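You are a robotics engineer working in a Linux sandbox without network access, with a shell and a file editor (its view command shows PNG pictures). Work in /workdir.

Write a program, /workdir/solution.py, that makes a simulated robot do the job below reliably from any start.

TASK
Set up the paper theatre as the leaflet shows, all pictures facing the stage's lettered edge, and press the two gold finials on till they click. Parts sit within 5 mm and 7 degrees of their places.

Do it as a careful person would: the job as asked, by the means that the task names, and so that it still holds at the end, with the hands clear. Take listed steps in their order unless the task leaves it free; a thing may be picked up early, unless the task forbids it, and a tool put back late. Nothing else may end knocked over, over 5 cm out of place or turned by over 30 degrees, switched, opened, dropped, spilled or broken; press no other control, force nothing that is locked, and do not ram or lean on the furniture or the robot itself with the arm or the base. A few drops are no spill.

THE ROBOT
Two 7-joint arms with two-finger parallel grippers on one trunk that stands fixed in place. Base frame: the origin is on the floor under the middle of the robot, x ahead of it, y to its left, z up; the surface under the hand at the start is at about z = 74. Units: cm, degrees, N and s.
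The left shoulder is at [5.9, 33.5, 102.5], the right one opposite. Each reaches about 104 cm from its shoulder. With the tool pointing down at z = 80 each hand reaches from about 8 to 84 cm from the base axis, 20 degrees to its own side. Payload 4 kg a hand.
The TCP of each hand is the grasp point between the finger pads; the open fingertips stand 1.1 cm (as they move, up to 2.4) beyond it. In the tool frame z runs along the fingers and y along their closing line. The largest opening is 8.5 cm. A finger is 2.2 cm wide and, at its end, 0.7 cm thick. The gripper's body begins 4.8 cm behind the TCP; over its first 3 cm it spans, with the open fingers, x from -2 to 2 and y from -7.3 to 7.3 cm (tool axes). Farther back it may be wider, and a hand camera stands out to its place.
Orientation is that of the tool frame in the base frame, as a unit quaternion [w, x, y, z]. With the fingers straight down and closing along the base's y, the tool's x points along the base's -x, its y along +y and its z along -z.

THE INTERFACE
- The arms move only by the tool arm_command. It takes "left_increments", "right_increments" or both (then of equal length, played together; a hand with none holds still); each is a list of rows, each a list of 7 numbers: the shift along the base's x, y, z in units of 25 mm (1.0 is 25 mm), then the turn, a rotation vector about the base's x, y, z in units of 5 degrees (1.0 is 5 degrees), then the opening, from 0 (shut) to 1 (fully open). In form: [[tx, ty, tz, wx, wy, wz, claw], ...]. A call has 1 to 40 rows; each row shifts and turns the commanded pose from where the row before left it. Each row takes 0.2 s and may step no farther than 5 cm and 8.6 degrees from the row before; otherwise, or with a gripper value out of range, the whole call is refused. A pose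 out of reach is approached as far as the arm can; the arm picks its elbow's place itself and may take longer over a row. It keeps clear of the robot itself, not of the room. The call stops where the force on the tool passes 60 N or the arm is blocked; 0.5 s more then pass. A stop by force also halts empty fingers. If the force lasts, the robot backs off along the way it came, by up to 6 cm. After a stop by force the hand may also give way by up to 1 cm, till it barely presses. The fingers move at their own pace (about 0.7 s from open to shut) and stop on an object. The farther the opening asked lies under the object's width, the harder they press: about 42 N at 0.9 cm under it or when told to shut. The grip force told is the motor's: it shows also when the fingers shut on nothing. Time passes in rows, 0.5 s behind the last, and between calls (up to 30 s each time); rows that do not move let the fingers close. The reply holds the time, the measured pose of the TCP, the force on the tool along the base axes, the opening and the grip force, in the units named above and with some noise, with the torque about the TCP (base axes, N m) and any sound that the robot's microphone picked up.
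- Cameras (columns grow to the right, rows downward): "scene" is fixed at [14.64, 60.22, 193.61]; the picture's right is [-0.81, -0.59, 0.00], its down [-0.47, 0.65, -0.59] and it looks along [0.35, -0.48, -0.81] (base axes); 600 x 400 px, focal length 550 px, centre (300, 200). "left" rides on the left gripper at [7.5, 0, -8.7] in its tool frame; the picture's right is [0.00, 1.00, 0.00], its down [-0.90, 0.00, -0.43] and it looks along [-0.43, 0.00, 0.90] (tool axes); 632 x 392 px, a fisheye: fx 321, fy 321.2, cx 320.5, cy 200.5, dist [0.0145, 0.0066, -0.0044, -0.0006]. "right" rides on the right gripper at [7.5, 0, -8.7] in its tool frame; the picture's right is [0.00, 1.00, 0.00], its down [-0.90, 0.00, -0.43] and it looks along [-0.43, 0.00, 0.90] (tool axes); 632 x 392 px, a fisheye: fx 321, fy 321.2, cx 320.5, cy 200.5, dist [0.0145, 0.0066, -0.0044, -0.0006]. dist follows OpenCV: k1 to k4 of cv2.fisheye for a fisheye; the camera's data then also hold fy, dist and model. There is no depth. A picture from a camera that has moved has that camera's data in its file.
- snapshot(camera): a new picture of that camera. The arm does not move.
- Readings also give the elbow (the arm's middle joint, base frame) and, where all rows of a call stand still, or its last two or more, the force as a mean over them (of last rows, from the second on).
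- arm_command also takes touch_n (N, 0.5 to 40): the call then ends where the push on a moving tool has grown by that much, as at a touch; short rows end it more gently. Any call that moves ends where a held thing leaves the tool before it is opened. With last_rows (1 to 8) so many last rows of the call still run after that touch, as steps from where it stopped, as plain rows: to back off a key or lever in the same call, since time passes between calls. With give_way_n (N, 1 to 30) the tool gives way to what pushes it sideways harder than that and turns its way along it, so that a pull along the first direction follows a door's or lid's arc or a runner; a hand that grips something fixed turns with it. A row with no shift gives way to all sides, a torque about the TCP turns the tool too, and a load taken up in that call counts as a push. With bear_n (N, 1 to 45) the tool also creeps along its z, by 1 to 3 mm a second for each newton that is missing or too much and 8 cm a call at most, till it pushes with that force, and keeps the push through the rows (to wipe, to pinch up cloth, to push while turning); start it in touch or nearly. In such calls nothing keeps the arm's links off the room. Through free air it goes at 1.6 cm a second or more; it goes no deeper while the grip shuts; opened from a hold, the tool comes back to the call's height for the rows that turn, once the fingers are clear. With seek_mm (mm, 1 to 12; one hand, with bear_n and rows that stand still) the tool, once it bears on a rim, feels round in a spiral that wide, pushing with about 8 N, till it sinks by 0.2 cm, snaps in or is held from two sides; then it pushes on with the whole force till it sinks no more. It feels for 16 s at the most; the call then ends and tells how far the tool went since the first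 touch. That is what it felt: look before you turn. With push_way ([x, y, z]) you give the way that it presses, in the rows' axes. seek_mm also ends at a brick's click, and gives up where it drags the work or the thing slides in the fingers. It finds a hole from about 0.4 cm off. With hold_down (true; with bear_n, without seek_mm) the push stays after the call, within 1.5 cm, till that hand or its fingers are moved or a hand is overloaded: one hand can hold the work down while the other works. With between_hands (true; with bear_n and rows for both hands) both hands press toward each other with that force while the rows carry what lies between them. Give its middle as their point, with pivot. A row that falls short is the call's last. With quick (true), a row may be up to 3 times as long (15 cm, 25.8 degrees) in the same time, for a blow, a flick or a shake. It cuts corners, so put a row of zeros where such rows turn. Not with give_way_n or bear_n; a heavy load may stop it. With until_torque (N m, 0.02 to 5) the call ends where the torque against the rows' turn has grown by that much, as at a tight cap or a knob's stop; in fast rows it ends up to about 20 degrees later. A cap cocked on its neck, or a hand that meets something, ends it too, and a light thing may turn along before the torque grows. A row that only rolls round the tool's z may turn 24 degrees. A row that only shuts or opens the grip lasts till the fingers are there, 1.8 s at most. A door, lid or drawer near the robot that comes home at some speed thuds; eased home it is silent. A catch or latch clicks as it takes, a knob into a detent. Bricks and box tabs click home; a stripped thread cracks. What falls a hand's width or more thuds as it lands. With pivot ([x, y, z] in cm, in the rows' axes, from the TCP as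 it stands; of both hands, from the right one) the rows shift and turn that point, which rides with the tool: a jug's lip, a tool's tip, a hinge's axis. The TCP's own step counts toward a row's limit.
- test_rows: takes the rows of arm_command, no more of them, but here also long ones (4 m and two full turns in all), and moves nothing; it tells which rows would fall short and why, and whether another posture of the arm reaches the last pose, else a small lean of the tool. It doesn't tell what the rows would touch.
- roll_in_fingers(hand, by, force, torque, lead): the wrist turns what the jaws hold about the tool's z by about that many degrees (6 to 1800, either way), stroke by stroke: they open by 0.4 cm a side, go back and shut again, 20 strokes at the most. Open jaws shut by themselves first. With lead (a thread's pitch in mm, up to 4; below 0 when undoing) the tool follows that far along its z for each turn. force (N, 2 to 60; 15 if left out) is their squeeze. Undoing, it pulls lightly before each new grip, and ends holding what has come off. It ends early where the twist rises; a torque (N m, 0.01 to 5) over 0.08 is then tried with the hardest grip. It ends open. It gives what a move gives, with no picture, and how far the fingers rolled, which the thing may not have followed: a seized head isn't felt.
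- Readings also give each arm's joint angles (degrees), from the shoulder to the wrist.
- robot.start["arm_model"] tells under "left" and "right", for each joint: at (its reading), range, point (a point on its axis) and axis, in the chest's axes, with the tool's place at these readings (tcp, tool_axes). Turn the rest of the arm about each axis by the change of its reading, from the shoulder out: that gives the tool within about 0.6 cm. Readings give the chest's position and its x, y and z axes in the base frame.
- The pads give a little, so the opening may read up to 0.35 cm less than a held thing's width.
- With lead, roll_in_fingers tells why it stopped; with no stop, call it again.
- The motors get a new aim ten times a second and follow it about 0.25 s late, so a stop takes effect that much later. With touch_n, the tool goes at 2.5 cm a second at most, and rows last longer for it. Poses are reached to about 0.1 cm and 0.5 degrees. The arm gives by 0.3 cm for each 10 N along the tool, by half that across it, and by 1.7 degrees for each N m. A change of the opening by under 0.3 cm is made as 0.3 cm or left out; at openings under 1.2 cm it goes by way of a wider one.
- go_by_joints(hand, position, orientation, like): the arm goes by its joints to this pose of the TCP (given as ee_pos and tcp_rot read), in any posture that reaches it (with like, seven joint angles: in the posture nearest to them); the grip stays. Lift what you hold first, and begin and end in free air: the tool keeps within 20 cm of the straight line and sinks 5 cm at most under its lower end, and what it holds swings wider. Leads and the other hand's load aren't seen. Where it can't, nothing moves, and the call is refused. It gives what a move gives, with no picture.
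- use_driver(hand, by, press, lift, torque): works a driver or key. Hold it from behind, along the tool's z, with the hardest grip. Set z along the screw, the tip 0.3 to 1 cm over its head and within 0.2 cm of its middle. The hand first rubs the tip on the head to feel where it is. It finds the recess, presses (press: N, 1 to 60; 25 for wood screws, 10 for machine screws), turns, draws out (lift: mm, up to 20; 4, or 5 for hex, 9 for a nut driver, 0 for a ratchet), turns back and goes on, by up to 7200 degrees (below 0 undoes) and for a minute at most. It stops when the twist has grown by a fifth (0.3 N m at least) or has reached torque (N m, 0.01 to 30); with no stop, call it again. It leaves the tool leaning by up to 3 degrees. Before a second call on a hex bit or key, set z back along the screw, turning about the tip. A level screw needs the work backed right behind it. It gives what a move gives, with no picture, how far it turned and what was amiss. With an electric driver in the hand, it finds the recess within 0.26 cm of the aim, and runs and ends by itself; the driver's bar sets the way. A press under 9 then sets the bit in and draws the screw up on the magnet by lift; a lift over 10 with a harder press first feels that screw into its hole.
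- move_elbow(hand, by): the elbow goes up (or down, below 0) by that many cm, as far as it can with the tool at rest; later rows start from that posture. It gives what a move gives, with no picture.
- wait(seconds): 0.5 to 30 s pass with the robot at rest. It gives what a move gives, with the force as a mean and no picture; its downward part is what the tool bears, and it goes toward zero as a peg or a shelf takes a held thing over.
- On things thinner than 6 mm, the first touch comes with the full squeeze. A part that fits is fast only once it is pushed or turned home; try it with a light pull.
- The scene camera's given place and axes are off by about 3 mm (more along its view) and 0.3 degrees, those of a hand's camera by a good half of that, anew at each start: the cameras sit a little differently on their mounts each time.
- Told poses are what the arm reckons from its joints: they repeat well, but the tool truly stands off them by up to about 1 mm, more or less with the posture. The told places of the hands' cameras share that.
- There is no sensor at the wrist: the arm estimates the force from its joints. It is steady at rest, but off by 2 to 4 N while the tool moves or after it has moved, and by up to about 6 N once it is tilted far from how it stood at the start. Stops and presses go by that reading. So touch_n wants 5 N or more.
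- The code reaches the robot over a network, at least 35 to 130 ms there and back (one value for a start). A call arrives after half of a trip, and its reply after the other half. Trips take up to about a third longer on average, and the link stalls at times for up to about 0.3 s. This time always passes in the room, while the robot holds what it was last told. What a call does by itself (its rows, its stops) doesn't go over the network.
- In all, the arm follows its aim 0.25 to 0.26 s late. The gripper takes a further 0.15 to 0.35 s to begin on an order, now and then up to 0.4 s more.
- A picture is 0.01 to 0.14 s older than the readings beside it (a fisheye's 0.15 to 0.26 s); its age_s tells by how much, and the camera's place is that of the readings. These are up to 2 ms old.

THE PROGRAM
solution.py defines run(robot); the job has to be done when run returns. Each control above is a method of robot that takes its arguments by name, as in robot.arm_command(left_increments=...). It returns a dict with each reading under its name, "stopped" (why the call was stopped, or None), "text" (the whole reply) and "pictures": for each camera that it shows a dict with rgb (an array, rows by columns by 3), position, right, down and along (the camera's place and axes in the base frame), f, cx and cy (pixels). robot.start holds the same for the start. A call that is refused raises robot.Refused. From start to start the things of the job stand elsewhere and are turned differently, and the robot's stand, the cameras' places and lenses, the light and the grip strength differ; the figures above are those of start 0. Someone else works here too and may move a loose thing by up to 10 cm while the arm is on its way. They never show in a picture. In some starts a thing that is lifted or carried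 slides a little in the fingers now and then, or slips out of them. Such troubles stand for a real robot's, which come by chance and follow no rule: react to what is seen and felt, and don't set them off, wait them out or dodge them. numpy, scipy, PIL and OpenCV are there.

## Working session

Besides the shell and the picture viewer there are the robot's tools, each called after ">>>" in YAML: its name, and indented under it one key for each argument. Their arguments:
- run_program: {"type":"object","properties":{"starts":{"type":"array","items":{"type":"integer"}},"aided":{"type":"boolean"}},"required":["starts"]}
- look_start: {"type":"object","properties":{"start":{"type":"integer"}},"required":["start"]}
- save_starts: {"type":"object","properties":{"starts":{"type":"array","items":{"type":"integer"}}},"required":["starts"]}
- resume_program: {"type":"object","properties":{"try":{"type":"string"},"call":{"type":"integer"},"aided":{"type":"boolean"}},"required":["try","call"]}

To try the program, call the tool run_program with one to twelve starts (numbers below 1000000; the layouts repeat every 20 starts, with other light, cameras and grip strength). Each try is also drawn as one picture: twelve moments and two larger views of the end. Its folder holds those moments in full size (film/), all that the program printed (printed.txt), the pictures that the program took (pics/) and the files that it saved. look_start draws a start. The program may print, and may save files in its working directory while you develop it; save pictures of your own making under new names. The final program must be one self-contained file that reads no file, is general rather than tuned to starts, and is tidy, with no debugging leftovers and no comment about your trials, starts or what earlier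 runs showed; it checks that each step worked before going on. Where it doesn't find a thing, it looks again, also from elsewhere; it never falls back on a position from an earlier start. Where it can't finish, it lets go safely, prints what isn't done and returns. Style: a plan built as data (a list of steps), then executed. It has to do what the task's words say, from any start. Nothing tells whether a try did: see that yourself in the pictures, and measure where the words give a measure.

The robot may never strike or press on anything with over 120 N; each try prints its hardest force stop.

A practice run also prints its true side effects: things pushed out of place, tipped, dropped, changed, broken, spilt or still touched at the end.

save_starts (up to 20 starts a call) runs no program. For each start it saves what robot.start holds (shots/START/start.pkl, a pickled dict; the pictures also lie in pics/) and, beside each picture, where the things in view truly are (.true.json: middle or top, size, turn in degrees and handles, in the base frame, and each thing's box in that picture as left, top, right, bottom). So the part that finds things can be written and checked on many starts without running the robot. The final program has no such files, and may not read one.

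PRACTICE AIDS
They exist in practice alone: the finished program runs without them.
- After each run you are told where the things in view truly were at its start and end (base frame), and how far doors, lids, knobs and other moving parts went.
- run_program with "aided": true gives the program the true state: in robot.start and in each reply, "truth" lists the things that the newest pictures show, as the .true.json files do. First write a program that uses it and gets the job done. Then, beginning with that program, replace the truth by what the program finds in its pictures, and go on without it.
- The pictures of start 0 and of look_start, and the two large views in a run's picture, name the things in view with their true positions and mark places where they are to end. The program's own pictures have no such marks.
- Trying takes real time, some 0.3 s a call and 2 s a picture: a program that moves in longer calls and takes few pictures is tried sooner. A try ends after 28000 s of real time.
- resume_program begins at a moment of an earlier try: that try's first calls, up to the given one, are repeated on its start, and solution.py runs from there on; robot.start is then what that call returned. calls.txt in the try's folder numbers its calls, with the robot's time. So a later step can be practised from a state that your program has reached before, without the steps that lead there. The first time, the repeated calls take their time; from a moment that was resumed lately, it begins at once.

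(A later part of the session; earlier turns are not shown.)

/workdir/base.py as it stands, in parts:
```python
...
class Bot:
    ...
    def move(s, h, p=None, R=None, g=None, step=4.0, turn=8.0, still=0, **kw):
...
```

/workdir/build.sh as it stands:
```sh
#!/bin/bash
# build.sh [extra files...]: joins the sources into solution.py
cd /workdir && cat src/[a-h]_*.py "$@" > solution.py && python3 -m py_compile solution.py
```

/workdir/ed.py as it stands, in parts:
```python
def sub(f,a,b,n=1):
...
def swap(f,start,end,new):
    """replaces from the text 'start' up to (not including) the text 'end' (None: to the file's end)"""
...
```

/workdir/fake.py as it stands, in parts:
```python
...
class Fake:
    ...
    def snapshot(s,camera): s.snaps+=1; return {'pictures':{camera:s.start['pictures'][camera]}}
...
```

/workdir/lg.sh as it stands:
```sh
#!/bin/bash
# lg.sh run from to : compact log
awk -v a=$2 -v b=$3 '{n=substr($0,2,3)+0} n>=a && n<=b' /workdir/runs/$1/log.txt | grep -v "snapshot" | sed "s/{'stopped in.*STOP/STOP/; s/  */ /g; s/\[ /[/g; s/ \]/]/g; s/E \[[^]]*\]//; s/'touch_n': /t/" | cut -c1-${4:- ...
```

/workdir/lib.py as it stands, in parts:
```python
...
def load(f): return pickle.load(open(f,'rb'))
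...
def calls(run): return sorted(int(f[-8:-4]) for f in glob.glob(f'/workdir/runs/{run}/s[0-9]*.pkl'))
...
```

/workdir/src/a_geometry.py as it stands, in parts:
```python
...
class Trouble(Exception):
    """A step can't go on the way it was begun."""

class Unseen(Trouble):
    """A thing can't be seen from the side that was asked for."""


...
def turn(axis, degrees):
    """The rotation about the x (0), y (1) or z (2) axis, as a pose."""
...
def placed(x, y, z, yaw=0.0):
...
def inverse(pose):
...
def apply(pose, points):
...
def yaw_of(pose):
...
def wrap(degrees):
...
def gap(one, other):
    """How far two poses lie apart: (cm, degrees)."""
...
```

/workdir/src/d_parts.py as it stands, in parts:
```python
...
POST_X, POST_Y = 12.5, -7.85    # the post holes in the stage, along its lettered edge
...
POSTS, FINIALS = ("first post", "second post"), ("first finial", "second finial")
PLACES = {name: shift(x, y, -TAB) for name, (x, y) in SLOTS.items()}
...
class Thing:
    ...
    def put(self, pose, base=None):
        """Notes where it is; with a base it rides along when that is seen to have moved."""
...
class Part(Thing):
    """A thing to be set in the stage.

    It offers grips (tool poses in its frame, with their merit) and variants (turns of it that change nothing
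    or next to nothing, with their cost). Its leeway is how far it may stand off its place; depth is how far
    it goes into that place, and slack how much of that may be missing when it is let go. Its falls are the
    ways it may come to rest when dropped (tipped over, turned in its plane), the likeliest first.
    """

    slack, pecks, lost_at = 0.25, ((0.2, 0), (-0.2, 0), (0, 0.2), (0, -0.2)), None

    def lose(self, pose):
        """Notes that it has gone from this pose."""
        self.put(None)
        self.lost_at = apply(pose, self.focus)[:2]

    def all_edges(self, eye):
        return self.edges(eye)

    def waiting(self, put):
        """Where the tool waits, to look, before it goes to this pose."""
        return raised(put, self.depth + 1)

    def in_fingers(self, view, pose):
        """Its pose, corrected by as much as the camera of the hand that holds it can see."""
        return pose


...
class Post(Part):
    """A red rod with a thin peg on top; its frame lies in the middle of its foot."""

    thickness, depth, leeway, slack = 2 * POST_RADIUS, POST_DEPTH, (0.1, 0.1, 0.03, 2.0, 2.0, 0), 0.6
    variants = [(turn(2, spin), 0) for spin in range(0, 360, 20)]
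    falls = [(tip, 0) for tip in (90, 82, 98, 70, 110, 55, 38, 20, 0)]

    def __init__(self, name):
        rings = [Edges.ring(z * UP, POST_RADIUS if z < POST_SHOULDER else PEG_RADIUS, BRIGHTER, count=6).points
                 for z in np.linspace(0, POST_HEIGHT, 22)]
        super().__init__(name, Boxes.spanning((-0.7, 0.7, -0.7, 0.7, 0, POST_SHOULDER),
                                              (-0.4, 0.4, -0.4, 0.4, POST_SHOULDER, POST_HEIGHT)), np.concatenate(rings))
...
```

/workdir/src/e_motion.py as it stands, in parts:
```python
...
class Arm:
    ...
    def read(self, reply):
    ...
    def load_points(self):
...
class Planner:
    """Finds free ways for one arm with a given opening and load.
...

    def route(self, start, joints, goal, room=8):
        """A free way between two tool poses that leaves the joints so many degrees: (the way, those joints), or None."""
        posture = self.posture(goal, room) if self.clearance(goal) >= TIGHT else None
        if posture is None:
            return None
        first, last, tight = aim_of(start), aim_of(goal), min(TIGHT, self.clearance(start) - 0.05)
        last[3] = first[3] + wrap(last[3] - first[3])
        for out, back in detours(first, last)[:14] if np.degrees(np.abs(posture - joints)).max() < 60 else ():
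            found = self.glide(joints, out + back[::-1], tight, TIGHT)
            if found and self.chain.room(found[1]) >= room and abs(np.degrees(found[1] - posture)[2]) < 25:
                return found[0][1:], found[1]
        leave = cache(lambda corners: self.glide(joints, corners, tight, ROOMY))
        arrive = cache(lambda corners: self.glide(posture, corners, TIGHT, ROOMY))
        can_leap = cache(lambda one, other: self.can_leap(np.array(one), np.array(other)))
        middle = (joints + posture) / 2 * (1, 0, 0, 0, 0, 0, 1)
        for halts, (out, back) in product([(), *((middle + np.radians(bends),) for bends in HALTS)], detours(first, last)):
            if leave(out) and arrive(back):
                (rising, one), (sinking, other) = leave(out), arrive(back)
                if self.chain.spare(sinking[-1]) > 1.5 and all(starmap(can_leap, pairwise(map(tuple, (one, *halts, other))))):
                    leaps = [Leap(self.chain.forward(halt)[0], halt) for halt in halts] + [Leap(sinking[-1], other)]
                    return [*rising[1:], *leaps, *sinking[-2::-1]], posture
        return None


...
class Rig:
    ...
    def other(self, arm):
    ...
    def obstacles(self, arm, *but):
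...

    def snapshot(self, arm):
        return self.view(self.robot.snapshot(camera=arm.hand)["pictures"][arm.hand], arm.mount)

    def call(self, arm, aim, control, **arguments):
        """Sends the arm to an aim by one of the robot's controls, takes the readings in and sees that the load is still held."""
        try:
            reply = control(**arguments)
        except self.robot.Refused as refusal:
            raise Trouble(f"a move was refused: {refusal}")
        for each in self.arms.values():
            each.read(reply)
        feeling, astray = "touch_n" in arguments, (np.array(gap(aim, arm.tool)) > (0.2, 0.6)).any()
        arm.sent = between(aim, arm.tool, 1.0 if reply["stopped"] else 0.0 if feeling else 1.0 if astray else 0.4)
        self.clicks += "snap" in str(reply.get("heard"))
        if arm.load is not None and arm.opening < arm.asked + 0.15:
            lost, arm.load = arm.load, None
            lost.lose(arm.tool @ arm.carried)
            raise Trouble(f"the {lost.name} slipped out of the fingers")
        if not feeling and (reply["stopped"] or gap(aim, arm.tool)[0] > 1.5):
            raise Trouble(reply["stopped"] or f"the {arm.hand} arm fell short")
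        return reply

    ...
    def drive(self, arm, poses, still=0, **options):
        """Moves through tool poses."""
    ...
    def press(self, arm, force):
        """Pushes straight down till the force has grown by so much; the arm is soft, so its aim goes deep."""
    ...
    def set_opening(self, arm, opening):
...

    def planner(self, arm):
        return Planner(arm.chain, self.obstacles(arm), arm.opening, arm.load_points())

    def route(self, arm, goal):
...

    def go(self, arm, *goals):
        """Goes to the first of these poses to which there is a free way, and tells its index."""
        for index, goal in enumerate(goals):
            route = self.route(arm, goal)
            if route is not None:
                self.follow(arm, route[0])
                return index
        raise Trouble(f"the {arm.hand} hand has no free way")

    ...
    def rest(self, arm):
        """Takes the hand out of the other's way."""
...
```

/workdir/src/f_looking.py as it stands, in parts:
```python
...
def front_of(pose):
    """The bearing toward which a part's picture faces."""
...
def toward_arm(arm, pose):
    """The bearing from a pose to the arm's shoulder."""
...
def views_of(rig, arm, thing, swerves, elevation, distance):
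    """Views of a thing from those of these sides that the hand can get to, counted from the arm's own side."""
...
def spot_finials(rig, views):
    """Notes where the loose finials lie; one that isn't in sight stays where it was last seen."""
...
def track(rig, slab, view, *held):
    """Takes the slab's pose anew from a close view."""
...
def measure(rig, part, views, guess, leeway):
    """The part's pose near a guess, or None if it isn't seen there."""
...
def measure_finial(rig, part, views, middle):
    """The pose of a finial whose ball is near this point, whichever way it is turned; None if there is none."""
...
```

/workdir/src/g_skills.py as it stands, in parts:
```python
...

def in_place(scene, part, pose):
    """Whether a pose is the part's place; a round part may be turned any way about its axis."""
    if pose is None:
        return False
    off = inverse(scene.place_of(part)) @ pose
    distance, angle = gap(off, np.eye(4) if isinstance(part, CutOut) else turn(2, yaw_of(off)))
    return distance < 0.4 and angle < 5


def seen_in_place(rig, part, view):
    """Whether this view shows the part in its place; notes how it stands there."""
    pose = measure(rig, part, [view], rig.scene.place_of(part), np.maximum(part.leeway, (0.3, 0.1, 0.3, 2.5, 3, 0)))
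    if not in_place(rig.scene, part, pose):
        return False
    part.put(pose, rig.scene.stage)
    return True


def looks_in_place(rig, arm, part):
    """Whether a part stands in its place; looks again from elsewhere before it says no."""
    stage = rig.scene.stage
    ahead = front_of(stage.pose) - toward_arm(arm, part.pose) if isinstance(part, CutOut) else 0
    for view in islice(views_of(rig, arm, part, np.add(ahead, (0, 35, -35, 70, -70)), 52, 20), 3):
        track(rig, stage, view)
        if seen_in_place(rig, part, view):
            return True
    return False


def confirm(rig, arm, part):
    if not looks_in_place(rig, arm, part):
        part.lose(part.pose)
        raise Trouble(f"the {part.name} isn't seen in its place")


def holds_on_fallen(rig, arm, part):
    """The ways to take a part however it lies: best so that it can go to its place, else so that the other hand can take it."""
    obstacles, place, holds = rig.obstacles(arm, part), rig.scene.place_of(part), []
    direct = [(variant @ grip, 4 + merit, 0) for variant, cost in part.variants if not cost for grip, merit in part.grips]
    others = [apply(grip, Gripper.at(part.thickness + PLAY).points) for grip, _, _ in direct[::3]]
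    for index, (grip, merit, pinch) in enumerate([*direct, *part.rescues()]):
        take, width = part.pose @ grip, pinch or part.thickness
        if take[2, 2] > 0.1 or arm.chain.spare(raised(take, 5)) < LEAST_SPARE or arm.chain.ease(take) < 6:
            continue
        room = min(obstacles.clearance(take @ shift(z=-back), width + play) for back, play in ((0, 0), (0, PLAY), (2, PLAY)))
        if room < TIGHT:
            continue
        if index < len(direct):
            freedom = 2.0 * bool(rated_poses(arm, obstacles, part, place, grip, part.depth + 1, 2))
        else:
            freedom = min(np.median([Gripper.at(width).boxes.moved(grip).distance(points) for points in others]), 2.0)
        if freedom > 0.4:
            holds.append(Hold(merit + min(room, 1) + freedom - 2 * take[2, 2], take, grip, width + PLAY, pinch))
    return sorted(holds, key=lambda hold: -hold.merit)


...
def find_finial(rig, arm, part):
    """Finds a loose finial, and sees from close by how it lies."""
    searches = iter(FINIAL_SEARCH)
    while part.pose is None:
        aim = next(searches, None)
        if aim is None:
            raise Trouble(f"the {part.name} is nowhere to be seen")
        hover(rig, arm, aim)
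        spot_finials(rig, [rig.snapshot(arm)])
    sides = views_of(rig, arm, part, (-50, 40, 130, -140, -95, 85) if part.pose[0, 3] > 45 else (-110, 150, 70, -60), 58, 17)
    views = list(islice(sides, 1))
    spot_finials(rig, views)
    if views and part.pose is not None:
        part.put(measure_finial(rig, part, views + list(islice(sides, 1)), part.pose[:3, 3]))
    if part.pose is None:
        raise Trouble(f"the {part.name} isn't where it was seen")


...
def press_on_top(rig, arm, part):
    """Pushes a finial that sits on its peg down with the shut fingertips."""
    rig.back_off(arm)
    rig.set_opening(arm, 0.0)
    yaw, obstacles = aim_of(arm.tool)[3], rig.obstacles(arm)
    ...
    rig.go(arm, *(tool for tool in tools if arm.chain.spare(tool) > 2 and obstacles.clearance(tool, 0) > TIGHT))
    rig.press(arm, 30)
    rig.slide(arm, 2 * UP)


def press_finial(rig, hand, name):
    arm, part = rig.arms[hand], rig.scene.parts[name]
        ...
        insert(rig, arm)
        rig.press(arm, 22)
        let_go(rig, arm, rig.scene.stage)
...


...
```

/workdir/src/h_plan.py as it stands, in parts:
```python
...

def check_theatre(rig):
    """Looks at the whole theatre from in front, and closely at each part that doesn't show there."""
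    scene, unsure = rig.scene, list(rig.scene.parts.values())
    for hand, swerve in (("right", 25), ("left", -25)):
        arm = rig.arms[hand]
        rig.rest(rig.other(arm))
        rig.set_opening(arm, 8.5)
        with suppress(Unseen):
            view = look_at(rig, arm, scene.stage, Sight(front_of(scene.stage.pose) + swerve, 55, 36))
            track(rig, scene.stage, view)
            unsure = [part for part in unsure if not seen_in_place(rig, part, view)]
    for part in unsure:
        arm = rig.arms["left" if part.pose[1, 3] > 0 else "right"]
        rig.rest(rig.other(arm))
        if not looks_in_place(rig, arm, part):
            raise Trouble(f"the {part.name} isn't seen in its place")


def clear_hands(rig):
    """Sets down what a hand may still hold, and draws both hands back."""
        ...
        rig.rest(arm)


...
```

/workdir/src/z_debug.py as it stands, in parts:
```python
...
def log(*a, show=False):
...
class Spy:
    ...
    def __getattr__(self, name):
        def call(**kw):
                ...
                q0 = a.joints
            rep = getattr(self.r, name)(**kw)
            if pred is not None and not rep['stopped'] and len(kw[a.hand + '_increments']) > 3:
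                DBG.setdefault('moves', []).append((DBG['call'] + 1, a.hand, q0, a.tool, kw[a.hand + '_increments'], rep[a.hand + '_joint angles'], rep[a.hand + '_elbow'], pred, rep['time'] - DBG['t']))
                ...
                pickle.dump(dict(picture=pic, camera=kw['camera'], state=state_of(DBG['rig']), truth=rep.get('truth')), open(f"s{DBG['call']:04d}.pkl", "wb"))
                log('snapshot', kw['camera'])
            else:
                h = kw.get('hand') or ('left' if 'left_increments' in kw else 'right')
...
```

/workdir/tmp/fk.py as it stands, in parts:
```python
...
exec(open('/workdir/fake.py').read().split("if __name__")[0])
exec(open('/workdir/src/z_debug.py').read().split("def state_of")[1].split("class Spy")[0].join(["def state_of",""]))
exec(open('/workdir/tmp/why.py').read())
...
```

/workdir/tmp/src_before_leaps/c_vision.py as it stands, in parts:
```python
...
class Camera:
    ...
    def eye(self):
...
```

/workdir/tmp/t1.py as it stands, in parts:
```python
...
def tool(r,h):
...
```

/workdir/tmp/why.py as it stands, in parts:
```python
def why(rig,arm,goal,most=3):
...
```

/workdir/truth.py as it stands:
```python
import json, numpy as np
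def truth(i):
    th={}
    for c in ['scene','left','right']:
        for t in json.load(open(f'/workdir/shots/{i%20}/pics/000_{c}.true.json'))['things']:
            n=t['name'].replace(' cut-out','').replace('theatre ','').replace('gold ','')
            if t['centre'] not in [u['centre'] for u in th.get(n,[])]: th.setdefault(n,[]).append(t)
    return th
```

View /workdir/tmp/a.png

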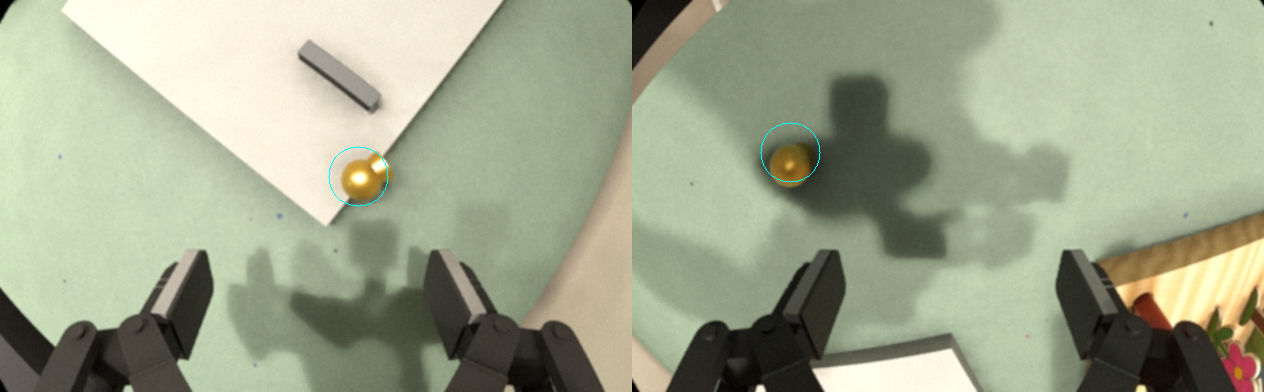

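```bash
cd /workdir; ls runs/021_start107 | grep -v "^[so][0-9]\|^step"; cat > tmp/t8.py <<'E'
exec(open('/workdir/lib.py').read())
import os
for run in sorted(os.listdir('/workdir/runs')):
    cs=calls(run)
    if not cs or int(run[:3])<12: continue
    d=load(f'/workdir/runs/{run}/s{cs[-1]:04d}.pkl'); T=d['truth']
    if not T: continue
    T=T if isinstance(T,list) else T.get('things',[])
    st=[t for t in T if 'stage' in t['name']]; ar=[t for t in T if t['name']=='theatre arch']
    if not st or not ar or ar[0]['centre'][2]<93: continue
    S=placed(*st[0]['centre'][:2],77,st[0]['yaw'])
    print(run,'arch',apply(inverse(S),ar[0]['centre'])-(0,POST_Y,0),round(wrap(ar[0]['yaw']-st[0]['yaw']),1),ar[0]['tilt'],'fin',[list(apply(inverse(S),t['centre']).round(1)) for t in T if 'finial' in t['name'] and t['centre'][2]>90])
E
python3 tmp/t8.py | sed 's/np.float64//g'; grep -n "hasn't clicked" runs/021_start117/log.txt
```

```text
calls.txt
film
film.png
first.pkl
log.txt
moves.pkl
pics
printed.txt
solution.py
013_start0 arch [ 0.05  0.03 16.9 ] 0.0 0 fin [[(11.4), (-6.2), (19.1)], [(12.6), (-7.7), (16.9)]]
013_start11 arch [ 0.04 -0.05 16.9 ] 0.0 0 fin [[(12.5), (-7.8), (16.9)], [(-12.5), (-7.9), (17.1)]]
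013_start14 arch [-0.01  0.04 16.9 ] 0.0 0 fin [[(12.5), (-7.9), (16.9)]]
013_start18 arch [ 0.05  0.06 16.9 ] 0.0 0 fin [[(12.5), (-7.9), (16.9)], [(14.0), (-9.1), (18.9)]]
013_start3 arch [ 0.03 -0.02 16.9 ] 0.0 0 fin [[(12.5), (-7.8), (16.9)]]
013_start7 arch [ 0.05  0.1  16.9 ] 0.0 0 fin [[(-12.4), (-7.8), (16.9)], [(12.5), (-7.8), (16.9)]]
013_start8 arch [-0.06 -0.04 16.9 ] 0.0 0 fin []
015_start100 arch [ 0.04  0.13 16.9 ] 1.0 0 fin [[(12.6), (-7.6), (16.9)], [(-12.4), (-7.9), (16.9)]]
015_start101 arch [-0.04 -0.01 16.9 ] 0.0 0 fin [[(-12.5), (-7.9), (16.9)], [(12.5), (-8.0), (16.9)]]
015_start102 arch [ 0.12 -0.08 16.9 ] 0.0 0 fin [[(12.6), (-7.8), (16.9)], [(-12.4), (-8.0), (16.9)]]
015_start103 arch [ 0.03 -0.02 16.9 ] 0.0 0 fin [[(12.6), (-7.8), (16.9)], [(-12.5), (-7.9), (16.9)]]
015_start104 arch [10.62 52.52 25.7 ] -42.0 30 fin []
015_start105 arch [-0.13  0.01 16.9 ] 0.0 0 fin [[(-12.6), (-7.8), (16.9)], [(12.5), (-7.9), (16.9)]]
015_start106 arch [ 0.02  0.02 16.9 ] 0.0 0 fin [[(12.5), (-7.8), (16.9)], [(-12.4), (-7.8), (16.9)]]
015_start107 arch [ 0.06 -0.   16.9 ] 0.0 0 fin [[(-12.4), (-7.8), (16.9)], [(12.5), (-7.8), (16.9)]]
021_start107 arch [-0.04 -0.01 16.9 ] 0.0 0 fin [[(-12.4), (-7.8), (16.9)], [(12.5), (-7.8), (16.9)]]
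021_start108 arch [ 0.02  0.08 16.9 ] 0.0 0 fin [[(-12.5), (-7.9), (16.9)], [(12.5), (-7.8), (16.9)]]
021_start109 arch [ 0.03  0.02 16.9 ] 0.0 0 fin [[(-33.9), (-20.5), (26.4)], [(12.6), (-7.9), (16.9)]]
021_start114 arch [ 0.09 -0.07 16.9 ] 0.0 0 fin [[(12.5), (-7.9), (16.9)], [(-12.5), (-7.9), (16.9)]]
021_start117 arch [ 0.01  0.11 16.9 ] 0.0 0 fin [[(12.5), (-7.8), (16.9)], [(-12.5), (-7.9), (16.9)]]
413:[291   647] TROUBLE the first finial hasn't clicked
```

```bash
cd /workdir; ./lg.sh 021_start117 276 304 250 | grep -v "gold_balls\|fit track" | cut -c1-235
```

```text
[276 614] arm_ r 8 [33.05 -39.7 103.07 14.67 -20.06 0.15] F [-2.1 0.2 -0.8] op 2.11 26.9  
[277 622] go_b r 0 J [19. 45. -1. 45. -0. 70. 4.] [73.37 -8.36 103.04 -156.19 -19.92 -0.16] F [2.1 -0.5 0.] op 2.11 26.3  
[278 624] arm_ r 5 [73.37 -8.2 97.89 -155.73 -20.03 -0.05] F [1.4 -1. -0.3] op 2.11 27.0  
[279 624] fit in_fingers slab share 0.61 n 11 moved [0.17 -0.08 -0.] [0. 0. 0.] at [74.09 -7.97 96.3] 21.7 
[279 624] fit measure_peg first finial share 0.86 n 31 moved [-0.08 -0.07 0.] [0. 0. 0.] at [75.49 -7.35 94.1] -5.9 [(279, [74.0, -7.9, 96.1], -158.0, 0), (279, [67.4, -44.1, 76.6], 164.0, 95)]
[280 626] arm_ r 4 [74.79 -7.62 97.27 -155.61 -19.92 -0.05] F [1.7 -1.3 0.2] op 2.11 26.7  
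[281 628] arm_ r 7 {t8} [74.81 -7.58 95.79 -155.73 -20.14 -0.03] F [1.6 -0.3 2.1] op 2.11 26.9  
[282 632] arm_ r 26 {t22} [75.13 -7.31 95.24 -155.63 -22.19 -0.05] F [0.5 -0.3 2.6] op 2.11 26.5  STOP stopped in row 18 (right hand): the force on the tool changed by as much as was asked; the
[283 633] arm_ r 1 [75.12 -7.3 95.16 -155.63 -22.19 -0.05] F [0.7 -0.5 1.3] op 2.85 0.1  
[284 636] arm_ r 7 [67.73 -10.37 102.25 -155.7 -19.95 -0.18] F [1.7 1. 0.] op 2.85 0.1  
[285 636] fit measure first finial share 0.81 n 22 moved [-0.09 -0.29 -0.03] [0. 0. 0.] at [75.54 -7.34 94.07] -5.5 [(285, [75.4, -7.3, 94.1], -162.0, 0), (285, [67.4, -44.1, 76.6], 164.0, 95)]
[286 637] arm_ r 1 [67.74 -10.36 102.26 -155.7 -19.95 -0.18] F [1.7 1. -0.1] op 0.0 22.1  
[287 639] arm_ r 4 [74.51 -7.8 98.1 -155.67 -19.85 0.28] F [1.2 0. 0.9] op 0.0 22.2  
[288 644] arm_ r 33 {t30} [75.13 -7.55 97.52 -155.7 -22.8 0.43] F [0.3 -0.9 3.] op 0.0 21.8  STOP stopped in row 25 (right hand): the force on the tool changed by as much as was asked; the
[289 645] arm_ r 2 [75.05 -7.6 99.3 -155.81 -22.7 0.38] F [1.1 -0.7 -0.3] op 0.0 21.9  
[290 647] arm_ r 8 [66.06 -15.36 98.35 -155.71 -39.82 0.08] F [3.8 0.1 0.7] op 0.0 21.6  
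[291 647] fit measure first finial share 0.79 n 22 moved [0.05 -0.06 -0.11] [0.06 -0.07 -0.] at [75.66 -7.22 93.99] -5.6 [(291, [75.5, -7.3, 94.1], -163.0, 0), (291, [67.4, -44.1, 76.6], 164.0, 95)]
[291 647] TROUBLE the first finial hasn't clicked
[292 656] go_b r 0 J [15. 21. -4. 82. 3. 72. 160.] [52. -18.94 104.01 0.12 5.16 0.11] F [1.1 -0.3 0.1] op 0.0 22.1  
[293 657] arm_ r 1 [52. -18.94 104.01 0.12 5.16 0.11] F [1.2 -0.3 0.] op 8.5 0.0  
[294 660] arm_ l 10 [51.95 16.94 103.93 0.45 4.93 -0.13] F [-0.7 -1.4 0.5] op 1.48 0.1  
[295 661] arm_ l 1 [51.94 16.96 103.95 0.11 4.93 -0.12] F [0.1 -0.9 0.5] op 8.5 0.0  
[298 661] STEP 16 press_finial right first finial cpu 55
[299 668] arm_ l 10 [39.98 40.01 105.02 59.75 0.2 -0.11] F [-0.8 -1.4 0.8] op 8.5 0.1  
[300 670] arm_ r 8 [73.98 -11.71 104.08 -0.13 20.04 -0.09] F [1.5 0.2 -0.1] op 8.5 0.1  
[301 670] fit measure first finial share 0.61 n 20 moved [0.12 -0.08 0.] [-0.25 -0.19 0.] at [75.61 -7.31 94.1] -6.0 [(301, [75.5, -7.3, 94.1], -163.0, 0), (301, [67.4, -44.1, 76.6], 164.0, 95)]
[302 672] arm_ r 1 [73.97 -11.71 104.1 -0.11 20.04 0.02] F [1.5 0.2 0.2] op 0.0 22.1  
[303 679] go_b r 0 J [15. 51. 1. 40. -13. 73. 37.] [74.83 -8.23 99.66 -130.02 -20.26 0.17] F [1.6 0.5 -0.2] op 0.0 22.0  
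[304 680] arm_ r 3 [74.82 -8.2 98.18 -130.05 -20.04 0.06] F [0.8 -0.4 -0.8] op 0.0 21.5  
```

```bash
cd /workdir; ./lg.sh 021_start117 305 308 250 | grep -v "gold_balls\|fit track" | cut -c1-200; grep -h "touch_n': 22\|touch_n': 30" runs/01[35]*/log.txt runs/021*/log.txt | sed "s/{'stopped in.*STOP/STOP/; s/  */ /g; s/\[ /[/g; s/ \]/]/g; s/E \[[^]]*\]//; s/'touch_n': /t/; s/(right hand).*//; s/stopped in//; s/F \[[^]]*\]//; s/arm_ r//" | cut -c1-130
```

```text
[305 685] arm_ r 33 {t30} [75.26 -8.07 97.38 -130.15 -22.17 1.03] F [1.3 0.1 4.3] op 0.0 21.4  {'heard': 'snap'} STOP stopped in row 23 (right hand): the force on the tool changed by as much as was as
[306 686] arm_ r 2 [75.3 -8.08 99.2 -130.04 -22.05 1.] F [2.4 0.2 -1.6] op 0.0 21.7  
[307 688] arm_ r 8 [64.03 -11.68 98.32 -130.1 -39.69 0.03] F [2.3 -0.9 1.4] op 0.0 21.3  
[308 688] fit measure first finial share 0.80 n 16 moved [-0.05 -0.2 -0.19] [-0.01 -0.01 0.] at [75.57 -7.3 93.91] -5.4 [(308, [75.5, -7.3, 93.9], -163.0, 0), (308, [67.4, -44.1, 76.6], 164.0, 95)]
[308 688] STEP 17 press_finial right second finial cpu 56
[328 653]  26 {t22} [51.04 6.06 95.64 -48.35 -20.22 0.91]  M [-0.02 -0.06 0.01] op 2.08 38.1 {'heard': 'snap', ' row 12 
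[367 740]  26 {t22} [75.06 4.82 95.2 -153.18 -32.89 -0.17]  M [0.13 0.17 0.27] op 2.08 37.8 {'heard': 'snap', ' row 20 
[293 605]  26 {t22} [75.58 -4.92 95.22 -137.88 -32.33 0.39]  M [-0.1 0. -0.09] op 2.11 26.6 {'heard': 'snap', ' row 19 
[331 685]  26 {t22} [51.85 -9.96 95.22 -32.59 -19.97 0.16]  M [0.21 -0.17 -0.02] op 2.11 26.9 STOP  row 12 
[265 542]  26 {t22} [76.26 -8.44 95.66 -136.2 -22. 0.65]  M [0.23 0.85 0.39] op 2.09 44.5 {'heard': 'snap', ' row 17 
[320 647]  26 {t22} [51.8 -13.69 95.66 -166.32 -21.6 0.04]  M [0.27 0.51 0.27] op 2.13 43.8 {'heard': 'snap', ' row 11 
[266 531]  26 {t22} [41.56 0.88 95.06 12.49 -9.26 0.78]  M [0.36 -0.41 0.14] op 2.12 24.0 {'heard': 'snap', ' row 14 
[308 618]  26 {t22} [63.55 11.65 95.24 -108.32 -21.38 0.52]  M [0.09 -0.1 0.11] op 2.12 23.9 {'heard': 'snap', ' row 17 
[353 712]  26 {t22} [69.47 -4.13 95.54 152.45 -21.17 -1.29]  M [-0.13 -0.01 0.] op 2.13 41.5 {'heard': 'snap', ' row 15 
[397 826]  26 {t22} [45.6 -12.37 95.48 -147.78 -21.42 0.19]  M [0.01 -0.19 -0.04] op 2.13 41.6 {'heard': 'snap', ' row 10 
[257 548]  26 {t22} [65.77 12.39 95.26 -129.78 -21.67 0.75]  M [-0.43 0.14 0.15] op 2.09 23.9 {'heard': 'snap', ' row 18 
[296 642]  26 {t22} [68.49 -12.59 92.45 -84.8 -20.42 0.85]  M [-0.27 0.22 0.26] op 2.0 24.0 {'heard': 'snap'} 
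[249 451]  26 {t22} [54.32 -13.79 95.46 -112.48 -20.96 0.99]  M [-0.08 0.02 -0.06] op 2.11 34.6 {'heard': 'snap', ' row 13 
[311 601]  26 {t22} [57.56 10.85 95.19 -66.92 -31.02 1.08]  M [0. -0.04 0.15] op 2.11 34.7 {'heard': 'snap', 'hardest press of bas
[297 602]  26 {t22} [54.36 -13.01 95.11 67.88 -9.45 -0.69]  op 2.11 35.1  {'heard': 'snap'} STOP  row 13 
[359 752]  26 {t22} [57.52 11.02 95.47 -67.23 -30.89 1.23]  op 2.09 34.9  {'heard': 'snap'} STOP  row 14 
[327 744]  26 {t22} [72.95 -12.31 95.25 -146.03 -21.67 0.11]  op 2.11 26.1  {'heard': 'snap'} STOP  row 17 
[392 910]  26 {t22} [48.18 -6.68 91.78 168.73 -20.47 -0.28]  op 1.95 25.8  {'heard': 'snap'} 
[298 728]  26 {t22} [74.4 -3.77 95.56 -122.49 -31.29 0.91]  op 2.08 40.8  {'heard': 'snap'} STOP  row 15 
[276 557]  26 {t22} [55.25 -10.85 95.31 -87.35 -20.51 1.3]  op 2.12 41.4  {'heard': 'snap'} STOP  row 14 
[315 642]  26 {t22} [54.26 14.17 95.41 -57.2 -30.5 1.49]  op 2.12 40.5  {'heard': 'snap'} STOP  row 14 
[282 632]  26 {t22} [75.13 -7.31 95.24 -155.63 -22.19 -0.05]  op 2.11 26.5  STOP  row 18 
[288 644]  33 {t30} [75.13 -7.55 97.52 -155.7 -22.8 0.43]  op 0.0 21.8  STOP  row 25 
[305 685]  33 {t30} [75.26 -8.07 97.38 -130.15 -22.17 1.03]  op 0.0 21.4  {'heard': 'snap'} STOP  row 23 
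[342 762]  26 {t22} [50.02 -4.45 91.85 174.71 -20.87 -0.39]  op 1.95 26.6  {'heard': 'snap'} 
```

```bash
cd /workdir; grep -n "class Trouble" -A8 src/a_geometry.py; cat > tmp/e.py <<'E'
from ed import *
sub('e','''    def snapshot(self, arm):
        return self.view(''','''    def snapshot(self, arm):
        """A picture is older than its readings, so the arm first comes to rest."""
        self.call(arm, arm.sent, self.robot.wait, seconds=0.5)
        return self.view(''')
sub('e','''            raise Trouble(f"a move was refused: {refusal}")''','''            raise Refusal(f"a move was refused: {refusal}")''')
sub('e','''            lost.lose(arm.tool @ arm.carried)
''','''            lost.lose(arm.tool @ arm.carried)
            self.set_opening(arm, arm.opening + 1)
''')
sub('e','''    def route(self, start, joints, goal, room=8):
        """A free way between two tool poses that leaves the joints so many degrees: (the way, those joints), or None."""''',
'''    def route(self, start, joints, goal, room=8, floor=0):
        """A free way between two tool poses: (the way, the joints at its end), or None.

        It leaves the joints so many degrees of room, and doesn't leap below the floor.
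        """''')
sub('e','''            if leave(out) and arrive(back):''','''            if min(out[-1][2], back[-1][2]) >= floor and leave(out) and arrive(back):''')
swap('e','    def planner(self, arm):','    def go(self, arm, *goals):','''    def route(self, arm, goal, floor=0):
        planner = Planner(arm.chain, self.obstacles(arm), arm.opening, arm.load_points())
        return planner.route(arm.tool, arm.joints, goal, floor=floor)

    def follow(self, arm, way, **options):
        """Goes along a way; where the robot refuses a leap, it takes a higher one."""
        for leaping, steps in groupby(way, lambda step: isinstance(step, Leap)):
            for leap in steps if leaping else ():
                try:
                    self.leap(arm, *leap)
                except Refusal:
                    goal = way[-1].pose if isinstance(way[-1], Leap) else way[-1]
                    higher = self.route(arm, goal, min(arm.tool[2, 3], leap.pose[2, 3]) + 4)
                    if higher is None:
                        raise
                    return self.follow(arm, higher[0], **options)
            if not leaping and self.drive(arm, list(steps), still=0 if options else 1, **options)["stopped"]:
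                raise Trouble(f"the {arm.hand} hand touched something on its way")

''')
sub('a','class Unseen(Trouble):','''class Refusal(Trouble):
    """The robot has refused a move."""


class Unseen(Trouble):''')
sub('d','slack, pecks, lost_at = 0.25,','slack, pecks, lost_at = 0.8,')
sub('d','(0.1, 0.1, 0.03, 2.0, 2.0, 0), 0.6','(0.1, 0.1, 0.03, 2.0, 2.0, 0), 1.2')
swap('g','def in_place(scene, part, pose):','def holds_on_fallen(','''def in_place(scene, part, pose):
    """Whether a pose is the part's place; a round part may be turned any way about its axis."""
    if pose is None:
        return False
    off = inverse(scene.stage.pose @ PLACES[part.name]) @ pose
    distance, angle = gap(off, np.eye(4) if isinstance(part, CutOut) else turn(2, yaw_of(off)))
    return distance < 0.5 and angle < 6


def seen_in_place(rig, part, view):
    """Whether this view shows the part in its place; notes how it stands there."""
    stage = rig.scene.stage
    pose = measure(rig, part, [view], stage.pose @ PLACES[part.name], np.maximum(part.leeway, (0.3, 0.1, 0.3, 2.5, 3, 0)))
    if not in_place(rig.scene, part, pose):
        return False
    part.put(pose, stage)
    return True


def views_in_stage(rig, arm, part, distance):
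    """Up to three views of a part that stands in the stage, from different sides."""
    stage = rig.scene.stage
    ahead = front_of(stage.pose) - toward_arm(arm, part.pose) if isinstance(part, CutOut) else 0
    for view in islice(views_of(rig, arm, part, np.add(ahead, (0, 35, -35, 70, -70)), 52, distance), 3):
        track(rig, stage, view)
        yield view


def confirm(rig, arm, part):
    if not any(seen_in_place(rig, part, view) for view in views_in_stage(rig, arm, part, 20)):
        part.lose(part.pose)
        raise Trouble(f"the {part.name} isn't seen in its place")


''')
sub('g','''    spot_finials(rig, views)
    if views and part.pose is not None:
        part.put(measure_finial(rig, part, views + list(islice(sides, 1)), part.pose[:3, 3]))
    if part.pose is None:''','''    known = part.pose
    spot_finials(rig, views)
    part.put(known if part.pose is None else part.pose)
    views += islice(sides, 1)
    part.put(measure_finial(rig, part, views, part.pose[:3, 3]) if views else None)
    if part.pose is None:''')
sub('g','rig.press(arm, 30)','rig.press(arm, 36)')
sub('g','rig.press(arm, 22)','rig.press(arm, 24)')
swap('h','def check_theatre(rig):','def clear_hands(rig):','''def check_theatre(rig):
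    """Looks at each part once more; one view shows several. The posts stand if the arch is in its place."""
    unsure = [part for part in rig.scene.parts.values() if part.name not in POSTS]
    while unsure:
        part = unsure[0]
        arm = rig.arms["left" if part.pose[1, 3] > 0 else "right"]
        rig.rest(rig.other(arm))
        for view in views_in_stage(rig, arm, part, 26):
            unsure = [other for other in unsure if not seen_in_place(rig, other, view)]
            if part not in unsure:
                break
        else:
            raise Trouble(f"the {part.name} isn't seen in its place")


''')
E
PYTHONPATH=$PYTHONPATH:/workdir python3 tmp/e.py; grep -n "rig.planner\|\.planner(" src/*.py tmp/why.py; grep -n "def fit_pose" -A42 src/c_vision.py
```

```text
22:class Trouble(Exception):
23-    """A step can't go on the way it was begun."""
24-
25-
26-class Unseen(Trouble):
27-    """A thing can't be seen from the side that was asked for."""
28-
29-
30-# ---------------------------------------------------------------- geometry
tmp/why.py:2:    P=rig.planner(arm); c=arm.chain; ob=P.obstacles
195:def fit_pose(edges_of, pose, views, leeway, spans=(0.5, 0.25, 0.1), screens=None):
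196-    """Refines a pose till the thing's edges lie on those in the pictures.
197-
198-    edges_of gives the edges seen from an eye in the thing's frame. leeway is how far the pose may be off
199-    in each of its six freedoms (0: not at all).
200-    """
201-    leeway = np.array(leeway, float)
202-    free = leeway > 0
203-    values, first = np.zeros(free.sum()), pose
204-
205-    def pose_at(values):
206-        six = np.zeros(6)
207-        six[free] = values * leeway[free]
208-        return first @ nudge(six)
209-
210-    for span in spans:
211-        marks = [mark_edges(view, edges_of(apply(inverse(pose), view.eye)), pose, span, screens) for view in views]
212-        if sum(len(mark.points) for mark in marks) < 4:
213-            break
214-        scales = [max(0.7, 0.4 * span * mark.view.lens["f"] / norm(mark.view.eye - pose[:3, 3])) for mark in marks]
215-
216-        def residuals(values):
217-            trial = pose_at(values)
218-            return np.concatenate([softened(misses(mark, trial), scale) * mark.weights
219-                                   for mark, scale in zip(marks, scales)] + [values])
220-
221-        values = least_squares(residuals, values, method="lm", max_nfev=25 * (1 + len(values)), xtol=1e-4, ftol=1e-5).x
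222-        pose = pose_at(values)
223-    return Fit.of(pose, marks)
224-
225-
226-def fit_mount(edges_of, pose, views, mount):
227-    """Finds how a hand's camera sits from its views of one level thing; gives the mount and the thing's pose."""
228-    leeway = np.concatenate([(2, 2, 5), (0.2, 0.2, 0.25, 0.2, 0.2, 0.2), np.full(3 * len(views), 0.02)])
229-    values, first = np.concatenate([np.zeros(3), mount, np.zeros(3 * len(views))]) / leeway, pose
230-
231-    def unpack(values):
232-        values = values * leeway
233-        cameras = [shift(*wobble) @ view.told @ nudge(values[3:9]) for view, wobble in zip(views, values[9:].reshape(-1, 3))]
234-        return first @ placed(values[0], values[1], 0, values[2]), values[3:9], cameras
235-
236-    for span in (0.5, 0.25, 0.1):
237-        marks = [mark_edges(view, edges_of(apply(inverse(pose), view.eye)), pose, span) for view in views]
```

```bash
cd /workdir; python3 - <<'E'
s=open('src/z_debug.py').read()
s=s.replace("                log('snapshot', kw['camera'])\n            else:","                log('snapshot', kw['camera'])\n            elif name != 'wait':")
s=s.replace("            rep = getattr(self.r, name)(**kw)\n","            try: rep = getattr(self.r, name)(**kw)\n            except self.Refused:\n                log('REFUSED', name, kw); raise\n")
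open('src/z_debug.py','w').write(s)
s=open('tmp/why.py').read().replace("P=rig.planner(arm);","P=Planner(arm.chain,rig.obstacles(arm),arm.opening,arm.load_points());")
open('tmp/why.py','w').write(s)
E
cat > sm.sh <<'E'
#!/bin/bash
# sm.sh NNN : troubles of each run of that number
for d in /workdir/runs/$1_*; do echo "== $(basename $d) $(tail -1 $d/log.txt | cut -c1-40) $(grep -h 'Not done\|set up\.' $d/printed.txt | cut -c1-60)"; grep -h "TROUBLE\|REFUSED\|Traceback" $d/log.txt | grep -v "can't get a view" | cut -c1-110; done
E
chmod +x sm.sh; ./build.sh src/z_debug.py; tail -22 fake.py | cut -c1-200
```

```text
    p.put(shift(*p.pose[:2,3],75.5) if t1<25 else shift(*p.pose[:2,3],75.09)@turn(2,b+np.random.uniform(-15,15))@turn(1,95))
measure_peg=lambda part,view,place:place
Finial.in_fingers=Post.in_fingers=lambda s,v,p:p
import os
VERB=sys.argv[1:2]==['v']
SEED=int(os.environ.get('SEED',0)); FIRST=int(os.environ.get('FIRST',0))
def trial(i,verbose):
    install(i); R=Fake(i); rig=Rig(R); t0=time.time(); bad=[]
    for k,(_,action,*a) in enumerate(PLAN):
        if 2<k<FIRST:
            if len(a)>1: p=rig.scene.parts[a[1]]; p.put(rig.scene.place_of(p),rig.scene.stage)
            continue
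        t=time.time(); R.info=''
        try: action(rig,*a)
        except Trouble as e:
            bad.append(f'{a}: {e}'); print('   TROUBLE',a,e,R.info)
            if len(a)>1:
                rig.arms[a[0]].load=None; p=rig.scene.parts[a[1]]; p.put(rig.scene.place_of(p),rig.scene.stage); R.thick=.3
        if verbose: print(f'{R.t:5.0f} cpu {time.time()-t:4.1f}',action.__name__[:4],*a,R.info)
    print(f'start {i}: robot {R.t:.0f} s, cpu {time.time()-t0:.0f} s, snaps {R.snaps} elbows {getattr(R,"elb",0)} lays {getattr(R,"lays",0)}',bad,flush=True)
if __name__=='__main__':
    for i in sys.argv[2:]: trial(int(i),sys.argv[1]=='v')
```

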